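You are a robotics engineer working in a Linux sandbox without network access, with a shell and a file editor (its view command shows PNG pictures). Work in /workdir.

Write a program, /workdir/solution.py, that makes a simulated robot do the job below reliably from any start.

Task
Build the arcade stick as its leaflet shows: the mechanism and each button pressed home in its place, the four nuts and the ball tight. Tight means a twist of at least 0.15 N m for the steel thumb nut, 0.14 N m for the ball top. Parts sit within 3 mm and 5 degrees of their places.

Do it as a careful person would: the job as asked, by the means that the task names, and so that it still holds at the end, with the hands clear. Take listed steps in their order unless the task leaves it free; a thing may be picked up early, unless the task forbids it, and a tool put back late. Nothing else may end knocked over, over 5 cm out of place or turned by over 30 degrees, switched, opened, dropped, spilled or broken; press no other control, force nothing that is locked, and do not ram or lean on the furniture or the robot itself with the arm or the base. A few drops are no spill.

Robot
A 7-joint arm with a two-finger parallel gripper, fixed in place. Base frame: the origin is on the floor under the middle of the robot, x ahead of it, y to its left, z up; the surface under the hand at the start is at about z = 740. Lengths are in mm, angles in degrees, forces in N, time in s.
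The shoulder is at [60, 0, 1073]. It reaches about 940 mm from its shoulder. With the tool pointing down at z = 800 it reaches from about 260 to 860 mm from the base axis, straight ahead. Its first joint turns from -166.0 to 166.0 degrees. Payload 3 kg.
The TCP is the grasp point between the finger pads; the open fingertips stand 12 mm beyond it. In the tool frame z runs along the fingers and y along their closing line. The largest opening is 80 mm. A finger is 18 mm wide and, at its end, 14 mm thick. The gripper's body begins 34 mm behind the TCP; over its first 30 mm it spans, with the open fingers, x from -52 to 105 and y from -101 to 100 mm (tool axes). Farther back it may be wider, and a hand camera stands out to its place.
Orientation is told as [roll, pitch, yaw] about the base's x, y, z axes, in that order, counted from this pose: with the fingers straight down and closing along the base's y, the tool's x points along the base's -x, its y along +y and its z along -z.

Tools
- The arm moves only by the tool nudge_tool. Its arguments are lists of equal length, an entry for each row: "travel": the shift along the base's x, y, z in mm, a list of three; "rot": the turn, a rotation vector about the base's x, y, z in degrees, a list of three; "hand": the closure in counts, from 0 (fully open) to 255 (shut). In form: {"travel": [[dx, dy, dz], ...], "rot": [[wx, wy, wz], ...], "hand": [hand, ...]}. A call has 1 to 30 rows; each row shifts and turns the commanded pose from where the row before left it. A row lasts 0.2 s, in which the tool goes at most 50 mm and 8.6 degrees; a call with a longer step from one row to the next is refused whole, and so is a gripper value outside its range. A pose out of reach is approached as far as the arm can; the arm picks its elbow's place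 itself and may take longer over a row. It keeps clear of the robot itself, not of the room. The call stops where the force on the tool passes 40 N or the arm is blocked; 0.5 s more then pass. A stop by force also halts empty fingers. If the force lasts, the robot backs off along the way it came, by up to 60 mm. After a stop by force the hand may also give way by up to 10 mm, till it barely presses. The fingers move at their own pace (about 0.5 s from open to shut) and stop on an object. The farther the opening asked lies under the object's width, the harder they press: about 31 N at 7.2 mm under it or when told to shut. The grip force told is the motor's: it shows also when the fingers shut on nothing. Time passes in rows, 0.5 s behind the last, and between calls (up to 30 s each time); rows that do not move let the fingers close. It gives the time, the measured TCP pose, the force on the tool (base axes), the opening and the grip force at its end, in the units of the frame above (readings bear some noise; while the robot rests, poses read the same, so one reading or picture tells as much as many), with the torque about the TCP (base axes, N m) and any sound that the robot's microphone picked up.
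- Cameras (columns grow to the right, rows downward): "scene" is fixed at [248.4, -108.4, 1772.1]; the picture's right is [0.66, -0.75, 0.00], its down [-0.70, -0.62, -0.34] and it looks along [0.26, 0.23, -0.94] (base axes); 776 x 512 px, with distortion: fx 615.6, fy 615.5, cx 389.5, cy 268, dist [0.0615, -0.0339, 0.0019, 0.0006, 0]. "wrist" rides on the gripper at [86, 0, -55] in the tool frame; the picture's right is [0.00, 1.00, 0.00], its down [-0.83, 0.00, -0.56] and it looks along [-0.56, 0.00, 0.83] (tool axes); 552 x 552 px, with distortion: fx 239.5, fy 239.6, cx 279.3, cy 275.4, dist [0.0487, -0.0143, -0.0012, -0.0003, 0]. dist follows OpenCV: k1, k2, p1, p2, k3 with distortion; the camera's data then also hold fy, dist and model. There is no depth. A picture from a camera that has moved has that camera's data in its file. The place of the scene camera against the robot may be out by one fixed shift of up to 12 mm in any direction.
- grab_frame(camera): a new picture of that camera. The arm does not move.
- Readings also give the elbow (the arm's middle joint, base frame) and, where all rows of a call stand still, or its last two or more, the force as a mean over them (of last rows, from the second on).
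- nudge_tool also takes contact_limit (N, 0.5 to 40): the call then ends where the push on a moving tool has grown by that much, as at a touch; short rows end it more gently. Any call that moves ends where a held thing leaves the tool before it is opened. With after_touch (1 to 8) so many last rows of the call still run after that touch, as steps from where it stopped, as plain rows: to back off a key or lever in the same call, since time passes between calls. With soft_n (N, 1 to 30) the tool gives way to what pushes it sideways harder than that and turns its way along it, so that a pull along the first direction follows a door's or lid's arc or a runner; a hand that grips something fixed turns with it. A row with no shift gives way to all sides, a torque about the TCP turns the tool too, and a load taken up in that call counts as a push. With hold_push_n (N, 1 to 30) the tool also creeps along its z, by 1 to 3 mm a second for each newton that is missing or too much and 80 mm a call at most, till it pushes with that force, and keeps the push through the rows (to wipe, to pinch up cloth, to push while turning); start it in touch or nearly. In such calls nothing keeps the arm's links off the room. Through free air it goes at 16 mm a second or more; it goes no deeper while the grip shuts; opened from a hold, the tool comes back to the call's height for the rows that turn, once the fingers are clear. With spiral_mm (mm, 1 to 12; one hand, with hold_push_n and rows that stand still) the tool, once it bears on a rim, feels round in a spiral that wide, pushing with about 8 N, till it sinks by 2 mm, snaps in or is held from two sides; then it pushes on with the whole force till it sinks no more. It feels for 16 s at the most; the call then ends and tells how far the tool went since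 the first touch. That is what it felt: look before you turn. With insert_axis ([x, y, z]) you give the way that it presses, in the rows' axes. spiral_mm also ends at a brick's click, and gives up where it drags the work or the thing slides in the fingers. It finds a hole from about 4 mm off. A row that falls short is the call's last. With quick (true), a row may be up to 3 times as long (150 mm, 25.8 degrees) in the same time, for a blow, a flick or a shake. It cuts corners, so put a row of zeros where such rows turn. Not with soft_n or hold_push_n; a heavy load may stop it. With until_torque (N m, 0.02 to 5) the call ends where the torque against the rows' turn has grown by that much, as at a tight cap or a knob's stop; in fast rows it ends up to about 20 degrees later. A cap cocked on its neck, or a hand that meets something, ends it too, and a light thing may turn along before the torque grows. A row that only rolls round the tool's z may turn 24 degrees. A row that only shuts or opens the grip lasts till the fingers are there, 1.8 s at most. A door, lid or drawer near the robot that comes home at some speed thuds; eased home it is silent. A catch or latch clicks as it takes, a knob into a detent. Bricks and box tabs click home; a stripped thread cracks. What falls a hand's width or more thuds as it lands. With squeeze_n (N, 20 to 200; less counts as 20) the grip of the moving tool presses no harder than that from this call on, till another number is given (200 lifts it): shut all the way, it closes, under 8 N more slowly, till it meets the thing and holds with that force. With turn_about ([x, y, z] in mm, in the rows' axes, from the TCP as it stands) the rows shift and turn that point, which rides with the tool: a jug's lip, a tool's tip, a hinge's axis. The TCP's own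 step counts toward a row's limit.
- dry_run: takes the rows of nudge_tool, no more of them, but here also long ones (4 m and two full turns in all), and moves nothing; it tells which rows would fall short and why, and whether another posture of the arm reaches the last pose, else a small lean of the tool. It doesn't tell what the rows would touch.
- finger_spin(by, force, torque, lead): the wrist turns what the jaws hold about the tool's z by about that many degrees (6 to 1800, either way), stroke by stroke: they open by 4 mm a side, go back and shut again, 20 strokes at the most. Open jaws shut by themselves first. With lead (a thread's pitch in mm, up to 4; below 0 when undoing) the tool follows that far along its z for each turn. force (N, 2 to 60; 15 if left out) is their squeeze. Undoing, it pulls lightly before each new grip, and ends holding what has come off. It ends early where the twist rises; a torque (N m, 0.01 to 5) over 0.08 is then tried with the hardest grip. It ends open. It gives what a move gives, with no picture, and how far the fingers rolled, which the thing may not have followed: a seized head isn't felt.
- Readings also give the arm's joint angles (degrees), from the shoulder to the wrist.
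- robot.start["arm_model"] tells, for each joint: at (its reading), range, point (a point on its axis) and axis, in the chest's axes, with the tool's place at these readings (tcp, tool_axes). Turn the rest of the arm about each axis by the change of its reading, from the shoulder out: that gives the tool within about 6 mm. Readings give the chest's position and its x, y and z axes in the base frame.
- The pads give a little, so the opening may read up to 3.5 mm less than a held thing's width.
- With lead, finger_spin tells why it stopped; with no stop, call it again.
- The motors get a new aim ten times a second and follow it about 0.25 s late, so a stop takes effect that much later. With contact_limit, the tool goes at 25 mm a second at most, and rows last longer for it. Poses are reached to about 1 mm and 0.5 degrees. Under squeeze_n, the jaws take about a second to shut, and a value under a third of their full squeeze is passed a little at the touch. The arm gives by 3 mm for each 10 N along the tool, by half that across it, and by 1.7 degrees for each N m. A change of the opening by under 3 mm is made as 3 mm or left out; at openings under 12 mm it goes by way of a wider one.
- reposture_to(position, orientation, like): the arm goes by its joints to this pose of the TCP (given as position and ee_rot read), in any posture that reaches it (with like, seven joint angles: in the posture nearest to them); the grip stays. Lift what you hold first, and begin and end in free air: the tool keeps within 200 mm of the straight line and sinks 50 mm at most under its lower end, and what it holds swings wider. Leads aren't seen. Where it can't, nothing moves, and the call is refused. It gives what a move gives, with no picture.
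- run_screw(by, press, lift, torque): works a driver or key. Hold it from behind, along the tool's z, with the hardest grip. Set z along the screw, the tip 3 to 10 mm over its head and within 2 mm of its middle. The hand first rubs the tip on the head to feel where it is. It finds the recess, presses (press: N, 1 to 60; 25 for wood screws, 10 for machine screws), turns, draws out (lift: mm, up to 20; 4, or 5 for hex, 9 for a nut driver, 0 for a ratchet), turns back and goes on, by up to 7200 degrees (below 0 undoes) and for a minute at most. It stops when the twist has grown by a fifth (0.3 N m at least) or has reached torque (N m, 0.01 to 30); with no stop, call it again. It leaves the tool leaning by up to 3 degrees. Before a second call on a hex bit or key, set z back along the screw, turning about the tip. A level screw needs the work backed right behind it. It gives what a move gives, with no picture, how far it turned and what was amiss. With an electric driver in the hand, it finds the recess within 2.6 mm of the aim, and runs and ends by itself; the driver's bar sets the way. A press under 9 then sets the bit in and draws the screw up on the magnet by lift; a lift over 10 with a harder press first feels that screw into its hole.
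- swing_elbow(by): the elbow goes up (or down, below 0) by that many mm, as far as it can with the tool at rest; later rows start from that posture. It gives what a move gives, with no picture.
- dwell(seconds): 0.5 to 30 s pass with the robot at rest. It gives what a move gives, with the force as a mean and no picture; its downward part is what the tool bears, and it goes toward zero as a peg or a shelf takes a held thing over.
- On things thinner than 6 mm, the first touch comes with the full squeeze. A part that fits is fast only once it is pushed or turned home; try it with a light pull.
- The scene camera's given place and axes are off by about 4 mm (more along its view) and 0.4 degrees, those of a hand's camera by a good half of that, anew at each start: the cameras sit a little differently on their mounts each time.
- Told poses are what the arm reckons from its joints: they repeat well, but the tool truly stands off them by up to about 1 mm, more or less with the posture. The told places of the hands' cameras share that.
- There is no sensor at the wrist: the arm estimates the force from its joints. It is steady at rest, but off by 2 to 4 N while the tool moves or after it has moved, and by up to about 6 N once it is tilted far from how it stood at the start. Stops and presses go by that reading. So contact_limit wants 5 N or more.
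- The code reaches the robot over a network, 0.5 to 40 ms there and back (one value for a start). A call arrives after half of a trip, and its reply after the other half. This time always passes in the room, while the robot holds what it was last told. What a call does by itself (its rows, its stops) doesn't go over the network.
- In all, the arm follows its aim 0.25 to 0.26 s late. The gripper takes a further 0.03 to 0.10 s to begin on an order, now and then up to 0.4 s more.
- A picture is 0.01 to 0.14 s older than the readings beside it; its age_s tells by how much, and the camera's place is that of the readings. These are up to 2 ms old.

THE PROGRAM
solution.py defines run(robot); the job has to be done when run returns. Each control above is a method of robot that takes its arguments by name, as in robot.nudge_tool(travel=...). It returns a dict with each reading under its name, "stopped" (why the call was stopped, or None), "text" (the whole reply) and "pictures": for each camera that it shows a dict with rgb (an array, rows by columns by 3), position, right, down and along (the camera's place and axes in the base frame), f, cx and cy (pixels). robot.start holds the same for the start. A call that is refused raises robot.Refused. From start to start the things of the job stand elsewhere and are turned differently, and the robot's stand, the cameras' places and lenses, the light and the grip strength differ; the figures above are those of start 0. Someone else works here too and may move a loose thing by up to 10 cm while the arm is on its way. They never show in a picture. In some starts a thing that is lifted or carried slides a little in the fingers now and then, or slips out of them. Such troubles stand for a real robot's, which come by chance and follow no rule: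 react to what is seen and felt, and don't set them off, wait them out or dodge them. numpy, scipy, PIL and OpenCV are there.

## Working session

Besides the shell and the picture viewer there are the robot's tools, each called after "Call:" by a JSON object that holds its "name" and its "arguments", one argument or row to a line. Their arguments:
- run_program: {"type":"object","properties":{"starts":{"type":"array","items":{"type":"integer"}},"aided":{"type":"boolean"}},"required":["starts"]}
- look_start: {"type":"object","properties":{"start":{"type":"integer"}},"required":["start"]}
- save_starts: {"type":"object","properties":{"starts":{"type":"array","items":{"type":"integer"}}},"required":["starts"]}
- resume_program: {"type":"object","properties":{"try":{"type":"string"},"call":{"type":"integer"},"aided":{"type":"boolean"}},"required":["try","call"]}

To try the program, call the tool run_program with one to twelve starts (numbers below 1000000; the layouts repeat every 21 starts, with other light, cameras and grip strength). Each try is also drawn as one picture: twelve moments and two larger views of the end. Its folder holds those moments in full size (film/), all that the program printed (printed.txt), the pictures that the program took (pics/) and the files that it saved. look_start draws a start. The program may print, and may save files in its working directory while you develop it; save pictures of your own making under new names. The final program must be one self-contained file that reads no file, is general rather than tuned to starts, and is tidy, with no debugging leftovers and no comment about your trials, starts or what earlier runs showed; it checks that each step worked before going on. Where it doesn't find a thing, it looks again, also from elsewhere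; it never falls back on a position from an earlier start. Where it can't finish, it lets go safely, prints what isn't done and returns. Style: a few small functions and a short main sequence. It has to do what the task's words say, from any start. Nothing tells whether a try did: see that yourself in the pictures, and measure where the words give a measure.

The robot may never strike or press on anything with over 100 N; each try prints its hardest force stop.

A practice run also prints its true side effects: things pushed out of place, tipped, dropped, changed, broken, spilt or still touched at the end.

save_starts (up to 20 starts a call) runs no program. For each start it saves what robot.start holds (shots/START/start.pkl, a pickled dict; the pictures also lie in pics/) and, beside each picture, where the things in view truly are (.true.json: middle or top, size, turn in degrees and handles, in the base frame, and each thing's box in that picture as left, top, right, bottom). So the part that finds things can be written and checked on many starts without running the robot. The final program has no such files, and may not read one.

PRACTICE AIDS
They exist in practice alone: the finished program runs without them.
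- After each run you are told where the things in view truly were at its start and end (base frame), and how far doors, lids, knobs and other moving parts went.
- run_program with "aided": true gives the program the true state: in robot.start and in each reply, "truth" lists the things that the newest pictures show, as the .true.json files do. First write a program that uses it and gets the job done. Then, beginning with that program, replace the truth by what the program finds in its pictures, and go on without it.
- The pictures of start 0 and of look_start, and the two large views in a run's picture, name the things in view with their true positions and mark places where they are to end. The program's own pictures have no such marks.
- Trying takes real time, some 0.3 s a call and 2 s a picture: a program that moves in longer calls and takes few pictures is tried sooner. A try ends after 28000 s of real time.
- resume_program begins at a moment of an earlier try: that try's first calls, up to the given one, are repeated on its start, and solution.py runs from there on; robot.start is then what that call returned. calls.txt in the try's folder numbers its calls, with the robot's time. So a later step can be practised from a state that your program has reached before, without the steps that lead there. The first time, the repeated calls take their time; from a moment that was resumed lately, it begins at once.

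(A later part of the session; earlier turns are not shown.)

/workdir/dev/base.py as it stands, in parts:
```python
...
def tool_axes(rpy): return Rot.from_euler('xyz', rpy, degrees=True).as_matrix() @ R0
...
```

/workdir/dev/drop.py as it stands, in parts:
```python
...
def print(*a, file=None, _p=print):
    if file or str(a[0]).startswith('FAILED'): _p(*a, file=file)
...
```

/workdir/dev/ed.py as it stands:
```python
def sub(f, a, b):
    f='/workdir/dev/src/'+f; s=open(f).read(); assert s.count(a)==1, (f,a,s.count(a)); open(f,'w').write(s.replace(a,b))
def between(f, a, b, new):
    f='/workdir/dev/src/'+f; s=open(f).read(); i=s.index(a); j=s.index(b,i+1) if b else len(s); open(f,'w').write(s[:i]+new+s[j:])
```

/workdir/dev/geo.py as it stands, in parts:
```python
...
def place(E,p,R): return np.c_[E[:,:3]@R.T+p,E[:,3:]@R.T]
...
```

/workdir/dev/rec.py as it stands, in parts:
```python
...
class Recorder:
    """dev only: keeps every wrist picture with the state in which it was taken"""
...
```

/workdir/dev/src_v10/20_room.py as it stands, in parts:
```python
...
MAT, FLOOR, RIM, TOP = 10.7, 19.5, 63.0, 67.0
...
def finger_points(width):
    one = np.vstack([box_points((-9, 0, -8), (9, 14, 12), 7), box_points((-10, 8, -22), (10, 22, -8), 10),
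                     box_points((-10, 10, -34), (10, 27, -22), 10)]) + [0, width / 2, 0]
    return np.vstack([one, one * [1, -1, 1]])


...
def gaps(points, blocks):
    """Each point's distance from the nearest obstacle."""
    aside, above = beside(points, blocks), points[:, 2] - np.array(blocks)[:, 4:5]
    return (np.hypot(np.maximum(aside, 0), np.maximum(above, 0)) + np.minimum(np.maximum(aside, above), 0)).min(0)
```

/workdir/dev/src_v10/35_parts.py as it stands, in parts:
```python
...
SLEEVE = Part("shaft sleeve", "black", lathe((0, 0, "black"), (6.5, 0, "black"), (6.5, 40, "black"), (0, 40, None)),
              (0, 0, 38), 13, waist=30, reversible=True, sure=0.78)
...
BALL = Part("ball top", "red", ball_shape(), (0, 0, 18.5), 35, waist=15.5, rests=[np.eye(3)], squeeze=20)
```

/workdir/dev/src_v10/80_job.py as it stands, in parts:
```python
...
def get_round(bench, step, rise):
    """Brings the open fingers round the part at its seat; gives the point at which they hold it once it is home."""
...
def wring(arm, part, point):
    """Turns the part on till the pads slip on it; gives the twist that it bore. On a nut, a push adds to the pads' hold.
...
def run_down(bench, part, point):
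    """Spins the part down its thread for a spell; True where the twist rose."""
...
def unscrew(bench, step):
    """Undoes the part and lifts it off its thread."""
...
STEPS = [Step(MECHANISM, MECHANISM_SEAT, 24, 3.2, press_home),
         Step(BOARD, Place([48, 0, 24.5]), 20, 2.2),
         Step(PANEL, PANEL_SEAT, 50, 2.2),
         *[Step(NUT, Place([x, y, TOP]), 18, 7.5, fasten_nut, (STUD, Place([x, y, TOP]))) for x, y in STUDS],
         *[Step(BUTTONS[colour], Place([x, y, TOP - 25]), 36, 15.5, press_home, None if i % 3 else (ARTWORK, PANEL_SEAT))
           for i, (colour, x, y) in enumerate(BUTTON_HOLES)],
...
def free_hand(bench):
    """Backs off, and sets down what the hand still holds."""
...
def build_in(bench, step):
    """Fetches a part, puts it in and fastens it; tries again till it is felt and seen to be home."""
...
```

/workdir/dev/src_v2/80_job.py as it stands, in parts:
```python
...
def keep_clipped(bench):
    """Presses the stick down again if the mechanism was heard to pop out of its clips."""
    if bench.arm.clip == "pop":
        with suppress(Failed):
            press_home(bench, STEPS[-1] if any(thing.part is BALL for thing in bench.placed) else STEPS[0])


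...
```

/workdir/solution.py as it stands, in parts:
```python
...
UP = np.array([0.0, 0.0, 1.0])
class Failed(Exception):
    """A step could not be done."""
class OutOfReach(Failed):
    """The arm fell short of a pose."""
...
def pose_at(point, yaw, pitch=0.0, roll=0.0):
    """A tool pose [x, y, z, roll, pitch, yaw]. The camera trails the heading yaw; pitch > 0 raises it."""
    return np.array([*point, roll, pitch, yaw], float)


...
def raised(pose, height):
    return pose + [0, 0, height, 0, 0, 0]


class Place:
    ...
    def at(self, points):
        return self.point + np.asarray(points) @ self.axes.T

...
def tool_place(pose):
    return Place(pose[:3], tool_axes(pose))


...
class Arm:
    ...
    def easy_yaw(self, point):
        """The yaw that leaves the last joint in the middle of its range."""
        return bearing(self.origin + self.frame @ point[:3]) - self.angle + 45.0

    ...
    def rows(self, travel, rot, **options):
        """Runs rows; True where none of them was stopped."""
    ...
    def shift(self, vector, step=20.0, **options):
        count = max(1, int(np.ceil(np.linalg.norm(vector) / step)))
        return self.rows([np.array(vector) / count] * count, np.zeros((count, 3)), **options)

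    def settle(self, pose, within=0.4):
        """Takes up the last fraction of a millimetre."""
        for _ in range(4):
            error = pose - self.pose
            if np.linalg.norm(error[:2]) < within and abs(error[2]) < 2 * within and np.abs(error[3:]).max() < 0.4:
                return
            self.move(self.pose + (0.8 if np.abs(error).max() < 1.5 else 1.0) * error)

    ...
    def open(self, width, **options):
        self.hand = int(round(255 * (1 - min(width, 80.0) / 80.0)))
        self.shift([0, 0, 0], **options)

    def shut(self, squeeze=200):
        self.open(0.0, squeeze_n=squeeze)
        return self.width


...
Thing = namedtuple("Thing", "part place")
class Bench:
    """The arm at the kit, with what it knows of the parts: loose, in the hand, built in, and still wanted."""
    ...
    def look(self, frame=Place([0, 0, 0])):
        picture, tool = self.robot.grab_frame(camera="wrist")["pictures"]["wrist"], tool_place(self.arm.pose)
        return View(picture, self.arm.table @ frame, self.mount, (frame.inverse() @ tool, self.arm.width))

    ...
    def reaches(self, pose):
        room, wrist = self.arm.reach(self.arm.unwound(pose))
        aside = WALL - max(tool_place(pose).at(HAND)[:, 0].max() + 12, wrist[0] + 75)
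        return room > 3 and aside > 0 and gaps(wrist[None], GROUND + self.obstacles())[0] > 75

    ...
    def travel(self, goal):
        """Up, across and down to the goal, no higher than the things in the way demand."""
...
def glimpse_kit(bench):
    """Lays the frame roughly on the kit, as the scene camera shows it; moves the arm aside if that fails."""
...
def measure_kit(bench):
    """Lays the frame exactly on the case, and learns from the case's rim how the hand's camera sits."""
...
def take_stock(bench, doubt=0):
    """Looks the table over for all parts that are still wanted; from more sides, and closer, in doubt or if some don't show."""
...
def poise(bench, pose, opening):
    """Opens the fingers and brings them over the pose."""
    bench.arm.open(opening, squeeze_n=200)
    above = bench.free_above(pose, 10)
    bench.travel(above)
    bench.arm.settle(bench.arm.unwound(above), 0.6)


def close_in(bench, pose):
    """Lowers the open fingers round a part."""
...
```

```bash
cd /workdir; python3 - <<'E'
import sys; sys.path.insert(0,'dev')
from ed import *
between('80_job.py','def fasten_ball','# lead: the height','''def press_by_sleeve(bench):
    """Reaches in under the ball, from the panel's near end, and pushes the mechanism back into its clips by the sleeve."""
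    arm, point = bench.arm, np.r_[bench.placed[0].place.point[:2], TOP + 18]
    poses = (pose_at(point - 8 * tool_axes(pose_at(point, yaw, 62))[:, 2], yaw, 62) for yaw in (175, 185, 165))
    pose = next((pose for pose in poses if bench.reaches(pose) and bench.reaches(raised(pose, 70))), None)
    if pose is None:
        return
    arm.shift(40 * UP)
    poise(bench, pose, 52)
    close_in(bench, pose)
    arm.open(SLEEVE.width + 3)
    if abs(arm.shut() - SLEEVE.width) < 3:
        unloaded, depth = arm.reply["contact_force"][2], 0.0
        while arm.clip == "pop" and depth < 18 and arm.reply["contact_force"][2] - unloaded < 28:
            stroke = 1.5 if depth else 5.5
            arm.rows([-stroke / 4 * UP] * 4 + [0 * UP] * 2, np.zeros((6, 3)))
            depth += stroke
            log('   sleeve push', depth, arm.pose[:3] - pose[:3], np.round(np.array(arm.reply['contact_force']) @ arm.frame), arm.clip)
        arm.shift(0.3 * (arm.reply["contact_force"][2] - unloaded) * UP, step=2.0)
    arm.open(52)
    arm.shift(70 * UP, step=8.0)
    bench.travel(pose_at(arm.pose[:3], arm.easy_yaw(point)))


def fasten_ball(bench, step):
    """Runs the ball down and wrings it. That may lever the mechanism out of its clips; if it does not go back in with the
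    ball on, the ball has to come off again."""
    arm, tight = bench.arm, False
    for spell in range(9):
        if arm.clip == "pop":
            press_by_sleeve(bench)
        if arm.clip == "pop":
            unscrew(bench, step)
            raise Failed("the mechanism came out of its clips")
        if tight:
            return arm.shift(38 * UP, step=6.0)
        if spell == 0 or arm.pose[2] > step.seat.point[2] + 40:
            point = get_round(bench, step, 3)
        tight = (run_down(bench, BALL, point) or spell > 3) and wring(arm, BALL, point) > 0.19
    raise Failed("the ball top did not get tight")


''')
E
cat > dev/ballx5.py <<'E'


import time, traceback
class Ear(Recorder):
    sounds = ''
    def __getattr__(self, name):
        call = Recorder.__getattr__(self, name)
        def run(**k):
            r = call(**k); self.sounds += ''.join(w[0].upper() for w in re.findall(r'snap|pop', ''.join(re.findall(r'heard:.*', r.get('text', ''))))); return r
        return run
def run(robot):
    robot = Ear(robot); b = robot.bench = Bench(robot); a = b.arm; t0 = time.time(); step = STEPS[17]
    def out(*x): s, robot.sounds = robot.sounds, ''; log('X', *x, '[' + s + ']', a.clip, round(time.time() - t0))
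    def still(n=2): a.rows(np.zeros((n, 3)), np.zeros((n, 3)))
    def state():
        b.look(); return [(t['name'][:4], t['centre'][2], t['tilt']) for t in robot.truth or [] if t['name'][:4] in ('joys', 'ball', 'shaf')]
    try:
        glimpse_kit(b); measure_kit(b); take_stock(b)
        for k in (0, 2, 15, 16):
            build_in(b, STEPS[k])
        b.built += [Thing(s.part, s.seat) for s in STEPS[3:15]]
        out('ready')
        build_in(b, step); out('built', state())
        b.placed = [b.built.pop()]; b.wanted.append(BALL)
        point = get_round(b, step, 1)
        for k in range(5):
            if a.clip == 'pop': break
            a.settle(pose_at(point, a.pose[5])); a.shut(); a.shift([2.5, 0, 5 + k]); still(); a.shift([-2.5, 0, -4]); a.open(47, squeeze_n=200); still(); out('forced')
        if a.clip == 'pop':
            build_in(b, step); out('rebuilt', state())
        free_hand(b)
    except Exception as e:
        log('FAILED', traceback.format_exc()); print('FAILED', e)
E
dev/build.sh dev/rec.py dev/ballx5.py; cat dev/base.py | head -30; grep -n "^TOP\|TOP," dev/src/20_room.py dev/src/35_parts.py | head -3
python3 - <<'E'
import importlib.util, numpy as np
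sp=importlib.util.spec_from_file_location('s','/workdir/solution.py'); s=importlib.util.module_from_spec(sp); sp.loader.exec_module(s)
from itertools import product
print('TOP',s.TOP, s.STEPS[17].seat.point, s.BALL.grip)
blocks=s.GROUND+s.FIXTURES+[b for st in s.STEPS[:17] for b in st.part.blocks(st.seat)]
ball=s.BALL.blocks(s.STEPS[17].seat)
for yaw in (155,165,175,185,195):
    p=np.r_[s.STICK,82]; pose=s.pose_at(p-8*s.tool_axes(s.pose_at(p,yaw,62))[:,2],yaw,62)
    T=s.tool_place(pose)
    print(yaw, s.gaps(T.at(s.HAND),blocks).min().round(1), s.gaps(T.at(s.HAND),ball).min().round(1), s.gaps(T.at(s.finger_points(52)),blocks).min().round(1), s.gaps(T.at(s.finger_points(52)),ball).min().round(1))
E
```

```text
import numpy as np, cv2, pickle, time
from scipy.spatial.transform import Rotation as Rot
R0 = np.diag([-1.0, 1.0, -1.0])
def rot(v): return Rot.from_rotvec(np.radians(np.asarray(v, float))).as_matrix()
def rotvec(R): return np.degrees(Rot.from_matrix(R).as_rotvec())
def tool_axes(rpy): return Rot.from_euler('xyz', rpy, degrees=True).as_matrix() @ R0
class Arm:
    def __init__(s, robot):
        s.r = robot; s.hand = 0; s.note(robot.start); s.shots = []
    def note(s, rep):
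        s.rep = rep; s.p = np.array(rep['position'], float); s.R = tool_axes(rep['ee_rot']); return rep
    def go(s, p=None, R=None, hand=None, step=45, astep=8, **kw):
        p = s.p if p is None else np.asarray(p, float); R = s.R if R is None else R
        if hand is not None: s.hand = hand
        d = p - s.p; w = rotvec(R @ s.R.T)
        n = max(1, int(np.ceil(max(np.linalg.norm(d) / step, np.linalg.norm(w) / astep))))
        left = n
        while left:
            k = min(left, 30); left -= k
            rep = s.note(s.r.nudge_tool(travel=[(d / n).tolist()] * k, rot=[(w / n).tolist()] * k, hand=[s.hand] * k, **kw))
            if rep['stopped']: print('STOP', rep['stopped']); break
        return rep
    def shot(s, cam='wrist', tag=''):
        rep = s.r.grab_frame(camera=cam); pic = dict(rep['pictures'][cam]); pic['tag'] = tag
        pic['p'] = s.p.copy(); pic['R'] = s.R.copy(); pic['truth'] = rep.get('truth'); s.shots.append(pic); return pic
    def dump(s): pickle.dump(s.shots, open('shots.pkl', 'wb'))
def down(yaw, pitch=0): return rot([0, 0, yaw]) @ rot([0, pitch, 0]) @ R0
TOP 67.0 [-70.   -4.   96.5] (0, 0, 18.5)
155 -3.1 11.4 5.2 8.9
165 -0.6 11.4 5.2 8.9
175 6.1 11.4 5.2 8.9
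185 6.1 11.4 5.2 8.8
195 -0.6 11.3 5.2 8.8
```

```bash
cd /workdir; python3 - <<'E'
import sys; sys.path.insert(0,'dev')
from ed import *
sub('80_job.py','TOP + 18]','TOP + 15]')
sub('80_job.py','for yaw in (175, 185, 165))','for yaw in (175, 180, 185))')
sub('80_job.py','''    if pose is None:
        return
    arm.shift(40 * UP)''','''    if pose is None:
        raise OutOfReach("the sleeve is out of reach")
    arm.shift(40 * UP)''')
sub('80_job.py','''            press_by_sleeve(bench)
''','''            with suppress(Failed):
                press_by_sleeve(bench)
''')
sub('80_job.py','''        if spell == 0 or arm.pose[2] > step.seat.point[2] + 40:
            point = get_round(bench, step, 3)
''','''        point = get_round(bench, step, 3)
''')
sub('80_job.py',"from the panel's near end,","from the panel's end,")
E
dev/build.sh dev/rec.py dev/ballx5.py; grep -n "def press_by_sleeve" -A42 solution.py
```

```text
1609:def press_by_sleeve(bench):
1610-    """Reaches in under the ball, from the panel's end, and pushes the mechanism back into its clips by the sleeve."""
1611-    arm, point = bench.arm, np.r_[bench.placed[0].place.point[:2], TOP + 15]
1612-    poses = (pose_at(point - 8 * tool_axes(pose_at(point, yaw, 62))[:, 2], yaw, 62) for yaw in (175, 180, 185))
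1613-    pose = next((pose for pose in poses if bench.reaches(pose) and bench.reaches(raised(pose, 70))), None)
1614-    if pose is None:
1615-        raise OutOfReach("the sleeve is out of reach")
1616-    arm.shift(40 * UP)
1617-    poise(bench, pose, 52)
1618-    close_in(bench, pose)
1619-    arm.open(SLEEVE.width + 3)
1620-    if abs(arm.shut() - SLEEVE.width) < 3:
1621-        unloaded, depth = arm.reply["contact_force"][2], 0.0
1622-        while arm.clip == "pop" and depth < 18 and arm.reply["contact_force"][2] - unloaded < 28:
1623-            stroke = 1.5 if depth else 5.5
1624-            arm.rows([-stroke / 4 * UP] * 4 + [0 * UP] * 2, np.zeros((6, 3)))
1625-            depth += stroke
1626-            log('   sleeve push', depth, arm.pose[:3] - pose[:3], np.round(np.array(arm.reply['contact_force']) @ arm.frame), arm.clip)
1627-        arm.shift(0.3 * (arm.reply["contact_force"][2] - unloaded) * UP, step=2.0)
1628-    arm.open(52)
1629-    arm.shift(70 * UP, step=8.0)
1630-    bench.travel(pose_at(arm.pose[:3], arm.easy_yaw(point)))
1631-
1632-
1633-def fasten_ball(bench, step):
1634-    """Runs the ball down and wrings it. That may lever the mechanism out of its clips; if it does not go back in with the
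1635-    ball on, the ball has to come off again."""
1636-    arm, tight = bench.arm, False
1637-    for spell in range(9):
1638-        if arm.clip == "pop":
1639-            with suppress(Failed):
1640-                press_by_sleeve(bench)
1641-        if arm.clip == "pop":
1642-            unscrew(bench, step)
1643-            raise Failed("the mechanism came out of its clips")
1644-        if tight:
1645-            return arm.shift(38 * UP, step=6.0)
1646-        point = get_round(bench, step, 3)
1647-        tight = (run_down(bench, BALL, point) or spell > 3) and wring(arm, BALL, point) > 0.19
1648-    raise Failed("the ball top did not get tight")
1649-
1650-
1651-# lead: the height over its seat from which a part is lowered; short: how far over it the fingers may let go;
```

Call:
{"name": "run_program", "arguments": {
  "starts": [16,1,2,3,6,8,10,11,15,18,19,20],
  "aided": true
}}

```text
start 16: the program ran to its end; ended at 830 s after 445 calls; force stops 0; side effects: none; picture: runs/052_start16/film.png
truly, at the start (base frame, mm): encoder board middle [28.0, 601.0, 769.0], turned -45.0 degrees; control panel middle [176.0, 696.0, 777.0], turned -45.0 degrees; shaft sleeve middle [754.0, 201.0, 746.0], turned 45.0 degrees; dust washer middle [474.0, 191.0, 764.0], turned -45.0 degrees; joystick mechanism middle [121.0, 434.0, 764.0], turned 34.0 degrees; ball top middle [413.0, 269.0, 767.0], turned -72.0 degrees; steel thumb nut middle [203.0, 433.0, 756.0], turned 95.0 degrees; steel thumb nut middle [242.0, 380.0, 756.0], turned -45.0 degrees; steel thumb nut middle [281.0, 341.0, 756.0], turned -45.0 degrees; steel thumb nut middle [321.0, 301.0, 756.0], turned -45.0 degrees; arcade button middle [588.0, 228.0, 770.0], turned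 -45.0 degrees; arcade button middle [633.0, 378.0, 768.0], turned -100.0 degrees; arcade button middle [680.0, 230.0, 770.0], turned -45.0 degrees; arcade button middle [542.0, 274.0, 770.0], turned -45.0 degrees; arcade button middle [589.0, 320.0, 770.0], turned -45.0 degrees; arcade button middle [460.0, 103.0, 768.0], turned -168.0 degrees
truly, at the end (base frame, mm): encoder board middle [28.0, 601.0, 769.0], turned -45.0 degrees; control panel middle [364.0, 463.0, 805.0], turned -45.0 degrees; shaft sleeve middle [312.0, 511.0, 815.0], turned 146.0 degrees; dust washer middle [312.0, 510.0, 808.0], turned 29.0 degrees; ball top middle [312.0, 510.0, 853.0], turned 78.0 degrees; steel thumb nut middle [203.0, 434.0, 756.0], turned 95.0 degrees; steel thumb nut middle [242.0, 380.0, 756.0], turned -45.0 degrees; steel thumb nut middle [281.0, 341.0, 756.0], turned -45.0 degrees; steel thumb nut middle [321.0, 301.0, 756.0], turned -45.0 degrees; arcade button middle [588.0, 228.0, 770.0], turned -45.0 degrees; arcade button middle [633.0, 378.0, 768.0], turned -100.0 degrees; arcade button middle [680.0, 230.0, 770.0], turned -45.0 degrees; arcade button middle [542.0, 274.0, 770.0], turned -45.0 degrees; arcade button middle [589.0, 320.0, 770.0], turned -45.0 degrees; arcade button middle [460.0, 103.0, 768.0], turned -168.0 degrees; start button middle [634.0, 275.0, 770.0], turned -45.0 degrees

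start 1: the program ran to its end; ended at 662 s after 356 calls; force stops 0; side effects: none; picture: runs/052_start1/film.png
truly, at the start (base frame, mm): encoder board middle [-7.0, 707.0, 769.0], turned -45.0 degrees; control panel middle [141.0, 803.0, 777.0], turned -45.0 degrees; shaft sleeve middle [427.0, 361.0, 771.0], turned -174.0 degrees; dust washer middle [438.0, 297.0, 764.0], turned -45.0 degrees; joystick mechanism middle [76.0, 601.0, 775.0], turned 44.0 degrees; ball top middle [385.0, 275.0, 767.0], turned -48.0 degrees; steel thumb nut middle [197.0, 536.0, 756.0], turned 90.0 degrees; steel thumb nut middle [206.0, 486.0, 756.0], turned -45.0 degrees; steel thumb nut middle [266.0, 471.0, 756.0], turned 24.0 degrees; steel thumb nut middle [286.0, 407.0, 756.0], turned -45.0 degrees; arcade button middle [552.0, 334.0, 770.0], turned -45.0 degrees; arcade button middle [631.0, 458.0, 768.0], turned -102.0 degrees; arcade button middle [644.0, 336.0, 770.0], turned -45.0 degrees; arcade button middle [507.0, 380.0, 770.0], turned -45.0 degrees; arcade button middle [554.0, 426.0, 770.0], turned -45.0 degrees; arcade button middle [257.0, 360.0, 768.0], turned 53.0 degrees
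truly, at the end (base frame, mm): encoder board middle [-7.0, 707.0, 769.0], turned -45.0 degrees; control panel middle [330.0, 569.0, 805.0], turned -45.0 degrees; shaft sleeve middle [277.0, 617.0, 815.0], turned -158.0 degrees; dust washer middle [277.0, 617.0, 808.0], turned 0.0 degrees; ball top middle [277.0, 616.0, 853.0], turned -19.0 degrees; steel thumb nut middle [197.0, 536.0, 756.0], turned 90.0 degrees; steel thumb nut middle [207.0, 487.0, 756.0], turned -45.0 degrees; steel thumb nut middle [266.0, 471.0, 756.0], turned 24.0 degrees; steel thumb nut middle [286.0, 407.0, 756.0], turned -45.0 degrees; arcade button middle [552.0, 334.0, 770.0], turned -45.0 degrees; arcade button middle [631.0, 458.0, 768.0], turned -102.0 degrees; arcade button middle [644.0, 336.0, 770.0], turned -45.0 degrees; arcade button middle [507.0, 380.0, 770.0], turned -45.0 degrees; arcade button middle [554.0, 426.0, 770.0], turned -45.0 degrees; arcade button middle [257.0, 360.0, 768.0], turned 53.0 degrees; start button middle [599.0, 381.0, 770.0], turned -45.0 degrees

start 2: the program ran to its end; ended at 606 s after 325 calls; force stops 0; side effects: none; picture: runs/052_start2/film.png
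truly, at the start (base frame, mm): encoder board middle [495.0, 555.0, 769.0], turned -90.0 degrees; control panel middle [667.0, 518.0, 777.0], turned -90.0 degrees; shaft sleeve middle [463.0, 285.0, 771.0], turned 90.0 degrees; dust washer middle [520.0, -50.0, 764.0], turned -90.0 degrees; joystick mechanism middle [477.0, 350.0, 775.0], turned -60.0 degrees; ball top middle [755.0, -187.0, 767.0], turned 24.0 degrees; steel thumb nut middle [506.0, 282.0, 756.0], turned 177.0 degrees; steel thumb nut middle [490.0, 248.0, 756.0], turned -90.0 degrees; steel thumb nut middle [490.0, 192.0, 756.0], turned -90.0 degrees; steel thumb nut middle [522.0, 121.0, 756.0], turned -83.0 degrees; arcade button middle [627.0, -104.0, 770.0], turned -90.0 degrees; arcade button middle [764.0, 8.0, 768.0], turned 135.0 degrees; arcade button middle [693.0, -168.0, 770.0], turned -90.0 degrees; arcade button middle [591.0, -32.0, 768.0], turned 66.0 degrees; arcade button middle [693.0, -40.0, 770.0], turned -90.0 degrees; arcade button middle [442.0, 184.0, 768.0], turned -103.0 degrees
truly, at the end (base frame, mm): encoder board middle [495.0, 555.0, 769.0], turned -90.0 degrees; control panel middle [635.0, 220.0, 805.0], turned -90.0 degrees; shaft sleeve middle [631.0, 290.0, 815.0], turned 84.0 degrees; dust washer middle [631.0, 290.0, 808.0], turned -45.0 degrees; ball top middle [630.0, 290.0, 853.0], turned 69.0 degrees; steel thumb nut middle [506.0, 282.0, 756.0], turned 177.0 degrees; steel thumb nut middle [490.0, 248.0, 756.0], turned -90.0 degrees; steel thumb nut middle [490.0, 192.0, 756.0], turned -90.0 degrees; steel thumb nut middle [522.0, 121.0, 756.0], turned -83.0 degrees; arcade button middle [627.0, -104.0, 770.0], turned -90.0 degrees; arcade button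 middle [764.0, 8.0, 768.0], turned 134.0 degrees; arcade button middle [693.0, -168.0, 770.0], turned -90.0 degrees; arcade button middle [591.0, -32.0, 768.0], turned 65.0 degrees; arcade button middle [693.0, -40.0, 770.0], turned -90.0 degrees; arcade button middle [442.0, 184.0, 768.0], turned -103.0 degrees; start button middle [693.0, -104.0, 770.0], turned -90.0 degrees

start 3: the program ran to its end; ended at 887 s after 497 calls; force stops 0; side effects: none; picture: runs/052_start3/film.png
truly, at the start (base frame, mm): encoder board middle [28.0, 742.0, 769.0], turned -45.0 degrees; control panel middle [176.0, 838.0, 777.0], turned -45.0 degrees; shaft sleeve middle [371.0, 361.0, 771.0], turned 111.0 degrees; dust washer middle [474.0, 332.0, 764.0], turned -45.0 degrees; joystick mechanism middle [129.0, 663.0, 775.0], turned 109.0 degrees; ball top middle [801.0, 339.0, 756.0], turned 0.0 degrees; steel thumb nut middle [209.0, 582.0, 756.0], turned -70.0 degrees; steel thumb nut middle [257.0, 540.0, 756.0], turned -99.0 degrees; steel thumb nut middle [345.0, 468.0, 756.0], turned 24.0 degrees; steel thumb nut middle [321.0, 443.0, 756.0], turned -45.0 degrees; arcade button middle [588.0, 370.0, 770.0], turned -45.0 degrees; arcade button middle [549.0, 552.0, 768.0], turned 111.0 degrees; arcade button middle [571.0, 303.0, 768.0], turned -142.0 degrees; arcade button middle [542.0, 415.0, 770.0], turned -45.0 degrees; arcade button middle [589.0, 462.0, 770.0], turned -45.0 degrees; arcade button middle [430.0, 280.0, 768.0], turned -120.0 degrees
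truly, at the end (base frame, mm): encoder board middle [28.0, 743.0, 769.0], turned -45.0 degrees; control panel middle [365.0, 604.0, 805.0], turned -45.0 degrees; shaft sleeve middle [312.0, 652.0, 815.0], turned 123.0 degrees; dust washer middle [312.0, 652.0, 808.0], turned -75.0 degrees; ball top middle [312.0, 652.0, 853.0], turned 18.0 degrees; steel thumb nut middle [209.0, 582.0, 756.0], turned -70.0 degrees; steel thumb nut middle [257.0, 540.0, 756.0], turned -100.0 degrees; steel thumb nut middle [345.0, 468.0, 756.0], turned 24.0 degrees; steel thumb nut middle [321.0, 443.0, 756.0], turned -45.0 degrees; arcade button middle [588.0, 370.0, 770.0], turned -45.0 degrees; arcade button middle [549.0, 552.0, 768.0], turned 110.0 degrees; arcade button middle [571.0, 303.0, 768.0], turned -142.0 degrees; arcade button middle [542.0, 415.0, 770.0], turned -45.0 degrees; arcade button middle [589.0, 462.0, 770.0], turned -45.0 degrees; arcade button middle [430.0, 280.0, 768.0], turned -120.0 degrees; start button middle [634.0, 417.0, 770.0], turned -45.0 degrees
Trouble with the dust washer: the dust washer did not go into its seat.

start 6: the program ran to its end; ended at 927 s after 543 calls; force stops 0; side effects: none; picture: runs/052_start6/film.png
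truly, at the start (base frame, mm): encoder board middle [99.0, 672.0, 769.0], turned -45.0 degrees; control panel middle [247.0, 767.0, 777.0], turned -45.0 degrees; shaft sleeve middle [485.0, 226.0, 771.0], turned 158.0 degrees; dust washer middle [544.0, 262.0, 764.0], turned -45.0 degrees; joystick mechanism middle [222.0, 537.0, 775.0], turned -49.0 degrees; ball top middle [799.0, 391.0, 757.0], turned -12.0 degrees; steel thumb nut middle [273.0, 491.0, 756.0], turned -45.0 degrees; steel thumb nut middle [313.0, 451.0, 756.0], turned -45.0 degrees; steel thumb nut middle [352.0, 412.0, 756.0], turned -45.0 degrees; steel thumb nut middle [392.0, 372.0, 756.0], turned -45.0 degrees; arcade button middle [658.0, 299.0, 770.0], turned -45.0 degrees; arcade button middle [489.0, 646.0, 768.0], turned -38.0 degrees; arcade button middle [750.0, 301.0, 770.0], turned -45.0 degrees; arcade button middle [613.0, 344.0, 770.0], turned -45.0 degrees; arcade button middle [660.0, 391.0, 770.0], turned -45.0 degrees; arcade button middle [555.0, 169.0, 768.0], turned 116.0 degrees
truly, at the end (base frame, mm): encoder board middle [99.0, 672.0, 769.0], turned -45.0 degrees; control panel middle [435.0, 534.0, 805.0], turned -45.0 degrees; shaft sleeve middle [382.0, 581.0, 815.0], turned -169.0 degrees; dust washer middle [382.0, 581.0, 808.0], turned 0.0 degrees; ball top middle [382.0, 581.0, 853.0], turned 98.0 degrees; steel thumb nut middle [273.0, 491.0, 756.0], turned -45.0 degrees; steel thumb nut middle [313.0, 451.0, 756.0], turned -45.0 degrees; steel thumb nut middle [352.0, 412.0, 756.0], turned -45.0 degrees; steel thumb nut middle [392.0, 372.0, 756.0], turned -45.0 degrees; arcade button middle [658.0, 299.0, 770.0], turned -45.0 degrees; arcade button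 middle [489.0, 646.0, 768.0], turned -38.0 degrees; arcade button middle [750.0, 301.0, 770.0], turned -45.0 degrees; arcade button middle [613.0, 344.0, 770.0], turned -45.0 degrees; arcade button middle [660.0, 391.0, 770.0], turned -45.0 degrees; arcade button middle [555.0, 169.0, 768.0], turned 116.0 degrees; start button middle [610.0, 265.0, 763.0], turned -92.0 degrees
Trouble with the ball top: the fingers did not get round the part.

start 8: the program ran to its end; ended at 790 s after 430 calls; force stops 0; side effects: none; picture: runs/052_start8/film.png
truly, at the start (base frame, mm): encoder board middle [-7.0, 707.0, 769.0], turned -45.0 degrees; control panel middle [141.0, 803.0, 777.0], turned -45.0 degrees; shaft sleeve middle [350.0, 316.0, 771.0], turned -70.0 degrees; dust washer middle [438.0, 297.0, 764.0], turned -45.0 degrees; joystick mechanism middle [50.0, 581.0, 775.0], turned 172.0 degrees; ball top middle [460.0, 195.0, 767.0], turned 21.0 degrees; steel thumb nut middle [167.0, 526.0, 756.0], turned -45.0 degrees; steel thumb nut middle [206.0, 486.0, 756.0], turned -45.0 degrees; steel thumb nut middle [246.0, 447.0, 756.0], turned -45.0 degrees; steel thumb nut middle [322.0, 416.0, 756.0], turned -171.0 degrees; arcade button middle [523.0, 288.0, 768.0], turned -89.0 degrees; arcade button middle [668.0, 425.0, 768.0], turned 119.0 degrees; arcade button middle [644.0, 336.0, 770.0], turned -45.0 degrees; arcade button middle [486.0, 342.0, 768.0], turned -170.0 degrees; arcade button middle [554.0, 426.0, 770.0], turned -45.0 degrees; arcade button middle [401.0, 248.0, 768.0], turned -107.0 degrees
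truly, at the end (base frame, mm): encoder board middle [-7.0, 707.0, 769.0], turned -45.0 degrees; control panel middle [328.0, 568.0, 805.0], turned -45.0 degrees; shaft sleeve middle [276.0, 616.0, 815.0], turned -53.0 degrees; dust washer middle [276.0, 616.0, 808.0], turned 29.0 degrees; ball top middle [276.0, 615.0, 853.0], turned -58.0 degrees; steel thumb nut middle [167.0, 526.0, 756.0], turned -45.0 degrees; steel thumb nut middle [207.0, 487.0, 756.0], turned -45.0 degrees; steel thumb nut middle [246.0, 447.0, 756.0], turned -45.0 degrees; steel thumb nut middle [322.0, 416.0, 756.0], turned -171.0 degrees; arcade button middle [523.0, 288.0, 768.0], turned -89.0 degrees; arcade button middle [668.0, 425.0, 768.0], turned 119.0 degrees; arcade button middle [644.0, 336.0, 770.0], turned -45.0 degrees; arcade button middle [486.0, 342.0, 768.0], turned -170.0 degrees; arcade button middle [554.0, 426.0, 770.0], turned -45.0 degrees; arcade button middle [401.0, 248.0, 768.0], turned -107.0 degrees; start button middle [599.0, 381.0, 770.0], turned -45.0 degrees

start 10: the program ran to its end; ended at 665 s after 333 calls; force stops 0; side effects: none; picture: runs/052_start10/film.png
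truly, at the start (base frame, mm): encoder board middle [545.0, 455.0, 769.0], turned -90.0 degrees; control panel middle [717.0, 418.0, 777.0], turned -90.0 degrees; shaft sleeve middle [602.0, -229.0, 771.0], turned -117.0 degrees; dust washer middle [570.0, -150.0, 764.0], turned -90.0 degrees; joystick mechanism middle [504.0, 346.0, 775.0], turned 106.0 degrees; ball top middle [516.0, -302.0, 767.0], turned 147.0 degrees; steel thumb nut middle [540.0, 204.0, 756.0], turned -90.0 degrees; steel thumb nut middle [538.0, 134.0, 756.0], turned -177.0 degrees; steel thumb nut middle [572.0, 96.0, 756.0], turned 124.0 degrees; steel thumb nut middle [549.0, 44.0, 756.0], turned 178.0 degrees; arcade button middle [677.0, -204.0, 770.0], turned -90.0 degrees; arcade button middle [808.0, -109.0, 768.0], turned 49.0 degrees; arcade button middle [743.0, -268.0, 770.0], turned -90.0 degrees; arcade button middle [677.0, -140.0, 770.0], turned -90.0 degrees; arcade button middle [743.0, -140.0, 770.0], turned -90.0 degrees; arcade button middle [624.0, -80.0, 768.0], turned 105.0 degrees
truly, at the end (base frame, mm): encoder board middle [545.0, 455.0, 769.0], turned -90.0 degrees; control panel middle [685.0, 120.0, 805.0], turned -90.0 degrees; shaft sleeve middle [681.0, 191.0, 815.0], turned -87.0 degrees; dust washer middle [682.0, 190.0, 808.0], turned -9.0 degrees; ball top middle [681.0, 190.0, 853.0], turned -167.0 degrees; steel thumb nut middle [540.0, 204.0, 756.0], turned -90.0 degrees; steel thumb nut middle [538.0, 134.0, 756.0], turned -177.0 degrees; steel thumb nut middle [572.0, 96.0, 756.0], turned 124.0 degrees; steel thumb nut middle [549.0, 44.0, 756.0], turned 178.0 degrees; arcade button middle [677.0, -204.0, 770.0], turned -90.0 degrees;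 arcade button middle [808.0, -109.0, 768.0], turned 49.0 degrees; arcade button middle [743.0, -268.0, 770.0], turned -90.0 degrees; arcade button middle [677.0, -140.0, 770.0], turned -90.0 degrees; arcade button middle [743.0, -140.0, 770.0], turned -90.0 degrees; arcade button middle [624.0, -80.0, 768.0], turned 105.0 degrees; start button middle [628.0, -168.0, 763.0], turned 43.0 degrees

start 11: the program ran to its end; ended at 716 s after 354 calls; force stops 0; side effects: none; picture: runs/052_start11/film.png
truly, at the start (base frame, mm): encoder board middle [64.0, 707.0, 769.0], turned -45.0 degrees; control panel middle [211.0, 803.0, 777.0], turned -45.0 degrees; shaft sleeve middle [770.0, 363.0, 771.0], turned 60.0 degrees; dust washer middle [509.0, 297.0, 764.0], turned -45.0 degrees; joystick mechanism middle [150.0, 625.0, 775.0], turned 150.0 degrees; ball top middle [431.0, 274.0, 767.0], turned -96.0 degrees; steel thumb nut middle [238.0, 526.0, 756.0], turned -45.0 degrees; steel thumb nut middle [292.0, 470.0, 756.0], turned -4.0 degrees; steel thumb nut middle [327.0, 447.0, 756.0], turned 145.0 degrees; steel thumb nut middle [358.0, 427.0, 756.0], turned 33.0 degrees; arcade button middle [623.0, 334.0, 770.0], turned -45.0 degrees; arcade button middle [765.0, 496.0, 757.0], turned -121.0 degrees; arcade button middle [715.0, 336.0, 770.0], turned -45.0 degrees; arcade button middle [578.0, 380.0, 770.0], turned -45.0 degrees; arcade button middle [557.0, 324.0, 768.0], turned -53.0 degrees; arcade button middle [447.0, 372.0, 768.0], turned 69.0 degrees
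truly, at the end (base frame, mm): encoder board middle [64.0, 707.0, 769.0], turned -45.0 degrees; control panel middle [400.0, 568.0, 805.0], turned -45.0 degrees; shaft sleeve middle [347.0, 616.0, 815.0], turned 97.0 degrees; dust washer middle [347.0, 616.0, 808.0], turned 0.0 degrees; ball top middle [347.0, 615.0, 853.0], turned -66.0 degrees; steel thumb nut middle [238.0, 526.0, 756.0], turned -45.0 degrees; steel thumb nut middle [292.0, 470.0, 756.0], turned -4.0 degrees; steel thumb nut middle [327.0, 447.0, 756.0], turned 145.0 degrees; steel thumb nut middle [358.0, 427.0, 756.0], turned 33.0 degrees; arcade button middle [623.0, 334.0, 770.0], turned -45.0 degrees; arcade button middle [765.0, 496.0, 757.0], turned -121.0 degrees; arcade button middle [715.0, 336.0, 770.0], turned -45.0 degrees; arcade button middle [578.0, 380.0, 770.0], turned -45.0 degrees; arcade button middle [557.0, 324.0, 768.0], turned -53.0 degrees; arcade button middle [447.0, 372.0, 768.0], turned 69.0 degrees; start button middle [670.0, 381.0, 770.0], turned -45.0 degrees

start 15: the program ran to its end; ended at 620 s after 328 calls; force stops 0; side effects: none; picture: runs/052_start15/film.png
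truly, at the start (base frame, mm): encoder board middle [445.0, 555.0, 769.0], turned -90.0 degrees; control panel middle [617.0, 518.0, 777.0], turned -90.0 degrees; shaft sleeve middle [561.0, 54.0, 771.0], turned -29.0 degrees; dust washer middle [470.0, -50.0, 764.0], turned -90.0 degrees; joystick mechanism middle [447.0, 406.0, 775.0], turned -88.0 degrees; ball top middle [503.0, -216.0, 767.0], turned -16.0 degrees; steel thumb nut middle [475.0, 322.0, 756.0], turned -161.0 degrees; steel thumb nut middle [440.0, 248.0, 756.0], turned -90.0 degrees; steel thumb nut middle [440.0, 192.0, 756.0], turned -90.0 degrees; steel thumb nut middle [440.0, 136.0, 756.0], turned -90.0 degrees; arcade button middle [577.0, -104.0, 770.0], turned -90.0 degrees; arcade button middle [715.0, 224.0, 768.0], turned -39.0 degrees; arcade button middle [643.0, -168.0, 770.0], turned -90.0 degrees; arcade button middle [577.0, -40.0, 770.0], turned -90.0 degrees; arcade button middle [643.0, -40.0, 770.0], turned -90.0 degrees; arcade button middle [476.0, -138.0, 768.0], turned 41.0 degrees
truly, at the end (base frame, mm): encoder board middle [445.0, 555.0, 769.0], turned -90.0 degrees; control panel middle [584.0, 220.0, 805.0], turned -90.0 degrees; shaft sleeve middle [581.0, 291.0, 815.0], turned -46.0 degrees; dust washer middle [582.0, 290.0, 808.0], turned -1.0 degrees; ball top middle [581.0, 290.0, 853.0], turned 43.0 degrees; steel thumb nut middle [475.0, 322.0, 756.0], turned -161.0 degrees; steel thumb nut middle [440.0, 248.0, 756.0], turned -90.0 degrees; steel thumb nut middle [440.0, 192.0, 756.0], turned -90.0 degrees; steel thumb nut middle [440.0, 136.0, 756.0], turned -90.0 degrees; arcade button middle [577.0, -104.0, 770.0], turned -90.0 degrees; arcade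 button middle [715.0, 224.0, 768.0], turned -39.0 degrees; arcade button middle [643.0, -168.0, 770.0], turned -90.0 degrees; arcade button middle [577.0, -40.0, 770.0], turned -90.0 degrees; arcade button middle [643.0, -40.0, 770.0], turned -90.0 degrees; arcade button middle [476.0, -138.0, 768.0], turned 41.0 degrees; start button middle [535.0, -152.0, 763.0], turned 36.0 degrees

start 18: the program ran to its end; ended at 645 s after 343 calls; force stops 0; side effects: none; picture: runs/052_start18/film.png
truly, at the start (base frame, mm): encoder board middle [28.0, 742.0, 769.0], turned -45.0 degrees; control panel middle [176.0, 838.0, 777.0], turned -45.0 degrees; shaft sleeve middle [308.0, 392.0, 771.0], turned 79.0 degrees; dust washer middle [474.0, 332.0, 764.0], turned -45.0 degrees; joystick mechanism middle [136.0, 651.0, 775.0], turned 34.0 degrees; ball top middle [540.0, 194.0, 767.0], turned 31.0 degrees; steel thumb nut middle [202.0, 561.0, 756.0], turned -45.0 degrees; steel thumb nut middle [242.0, 522.0, 756.0], turned -45.0 degrees; steel thumb nut middle [281.0, 482.0, 756.0], turned -45.0 degrees; steel thumb nut middle [348.0, 444.0, 756.0], turned -47.0 degrees; arcade button middle [551.0, 313.0, 768.0], turned 4.0 degrees; arcade button middle [561.0, 578.0, 768.0], turned -142.0 degrees; arcade button middle [680.0, 371.0, 770.0], turned -45.0 degrees; arcade button middle [542.0, 415.0, 770.0], turned -45.0 degrees; arcade button middle [589.0, 462.0, 770.0], turned -45.0 degrees; arcade button middle [437.0, 413.0, 768.0], turned 178.0 degrees
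truly, at the end (base frame, mm): encoder board middle [28.0, 742.0, 769.0], turned -45.0 degrees; control panel middle [365.0, 605.0, 805.0], turned -45.0 degrees; shaft sleeve middle [312.0, 652.0, 815.0], turned 102.0 degrees; dust washer middle [312.0, 652.0, 808.0], turned 45.0 degrees; ball top middle [312.0, 652.0, 853.0], turned 76.0 degrees; steel thumb nut middle [202.0, 561.0, 756.0], turned -45.0 degrees; steel thumb nut middle [242.0, 522.0, 756.0], turned -45.0 degrees; steel thumb nut middle [281.0, 482.0, 756.0], turned -45.0 degrees; steel thumb nut middle [348.0, 444.0, 756.0], turned -47.0 degrees; arcade button middle [551.0, 313.0, 768.0], turned 4.0 degrees; arcade button middle [561.0, 578.0, 768.0], turned -142.0 degrees; arcade button middle [680.0, 371.0, 770.0], turned -45.0 degrees; arcade button middle [542.0, 415.0, 770.0], turned -45.0 degrees; arcade button middle [589.0, 462.0, 770.0], turned -45.0 degrees; arcade button middle [437.0, 413.0, 768.0], turned 178.0 degrees; start button middle [634.0, 416.0, 770.0], turned -45.0 degrees

start 19: the program ran to its end; ended at 687 s after 364 calls; force stops 0; side effects: none; picture: runs/052_start19/film.png
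truly, at the start (base frame, mm): encoder board middle [445.0, 505.0, 769.0], turned -90.0 degrees; control panel middle [617.0, 468.0, 777.0], turned -90.0 degrees; shaft sleeve middle [699.0, -211.0, 771.0], turned -103.0 degrees; dust washer middle [470.0, -100.0, 764.0], turned -90.0 degrees; joystick mechanism middle [446.0, 341.0, 775.0], turned -172.0 degrees; ball top middle [561.0, -324.0, 757.0], turned 82.0 degrees; steel thumb nut middle [440.0, 254.0, 756.0], turned -90.0 degrees; steel thumb nut middle [440.0, 198.0, 756.0], turned -90.0 degrees; steel thumb nut middle [440.0, 142.0, 756.0], turned -90.0 degrees; steel thumb nut middle [440.0, 86.0, 756.0], turned -90.0 degrees; arcade button middle [577.0, -154.0, 770.0], turned -90.0 degrees; arcade button middle [713.0, 82.0, 768.0], turned 111.0 degrees; arcade button middle [643.0, -218.0, 770.0], turned -90.0 degrees; arcade button middle [577.0, -90.0, 770.0], turned -90.0 degrees; arcade button middle [526.0, -86.0, 768.0], turned -6.0 degrees; arcade button middle [419.0, 16.0, 768.0], turned 157.0 degrees
truly, at the end (base frame, mm): encoder board middle [445.0, 505.0, 769.0], turned -90.0 degrees; control panel middle [584.0, 171.0, 805.0], turned -90.0 degrees; shaft sleeve middle [580.0, 241.0, 815.0], turned -56.0 degrees; dust washer middle [581.0, 241.0, 808.0], turned -45.0 degrees; ball top middle [580.0, 241.0, 853.0], turned -44.0 degrees; steel thumb nut middle [440.0, 254.0, 756.0], turned -90.0 degrees; steel thumb nut middle [440.0, 198.0, 756.0], turned -90.0 degrees; steel thumb nut middle [440.0, 142.0, 756.0], turned -90.0 degrees; steel thumb nut middle [440.0, 86.0, 756.0], turned -90.0 degrees; arcade button middle [577.0, -154.0, 770.0], turned -90.0 degrees; arcade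 button middle [713.0, 82.0, 768.0], turned 111.0 degrees; arcade button middle [643.0, -218.0, 770.0], turned -90.0 degrees; arcade button middle [577.0, -90.0, 770.0], turned -90.0 degrees; arcade button middle [526.0, -86.0, 768.0], turned -6.0 degrees; arcade button middle [419.0, 16.0, 768.0], turned 157.0 degrees; start button middle [521.0, -144.0, 763.0], turned -117.0 degrees

start 20: the program ran to its end; ended at 718 s after 368 calls; force stops 0; side effects: none; picture: runs/052_start20/film.png
truly, at the start (base frame, mm): encoder board middle [28.0, 742.0, 769.0], turned -45.0 degrees; control panel middle [176.0, 838.0, 777.0], turned -45.0 degrees; shaft sleeve middle [735.0, 408.0, 771.0], turned 65.0 degrees; dust washer middle [474.0, 332.0, 764.0], turned -45.0 degrees; joystick mechanism middle [220.0, 472.0, 764.0], turned 49.0 degrees; ball top middle [404.0, 344.0, 767.0], turned 23.0 degrees; steel thumb nut middle [202.0, 561.0, 756.0], turned -45.0 degrees; steel thumb nut middle [242.0, 522.0, 756.0], turned -45.0 degrees; steel thumb nut middle [216.0, 598.0, 756.0], turned 124.0 degrees; steel thumb nut middle [321.0, 443.0, 756.0], turned -45.0 degrees; arcade button middle [602.0, 286.0, 768.0], turned 122.0 degrees; arcade button middle [678.0, 450.0, 768.0], turned 177.0 degrees; arcade button middle [680.0, 371.0, 770.0], turned -45.0 degrees; arcade button middle [502.0, 384.0, 766.0], turned -55.0 degrees; arcade button middle [589.0, 462.0, 770.0], turned -45.0 degrees; arcade button middle [547.0, 243.0, 768.0], turned 87.0 degrees
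truly, at the end (base frame, mm): encoder board middle [28.0, 742.0, 769.0], turned -45.0 degrees; control panel middle [364.0, 604.0, 805.0], turned -45.0 degrees; shaft sleeve middle [311.0, 651.0, 815.0], turned 101.0 degrees; dust washer middle [311.0, 651.0, 808.0], turned -46.0 degrees; ball top middle [311.0, 651.0, 853.0], turned 38.0 degrees; steel thumb nut middle [202.0, 561.0, 756.0], turned -45.0 degrees; steel thumb nut middle [242.0, 522.0, 756.0], turned -45.0 degrees; steel thumb nut middle [216.0, 598.0, 756.0], turned 124.0 degrees; steel thumb nut middle [321.0, 443.0, 756.0], turned -45.0 degrees; arcade button middle [602.0, 286.0, 768.0], turned 122.0 degrees; arcade button middle [678.0, 450.0, 768.0], turned 177.0 degrees; arcade button middle [680.0, 371.0, 770.0], turned -45.0 degrees; arcade button middle [502.0, 384.0, 766.0], turned -55.0 degrees; arcade button middle [589.0, 462.0, 770.0], turned -45.0 degrees; arcade button middle [547.0, 243.0, 768.0], turned 87.0 degrees; start button middle [634.0, 416.0, 770.0], turned -45.0 degrees
```

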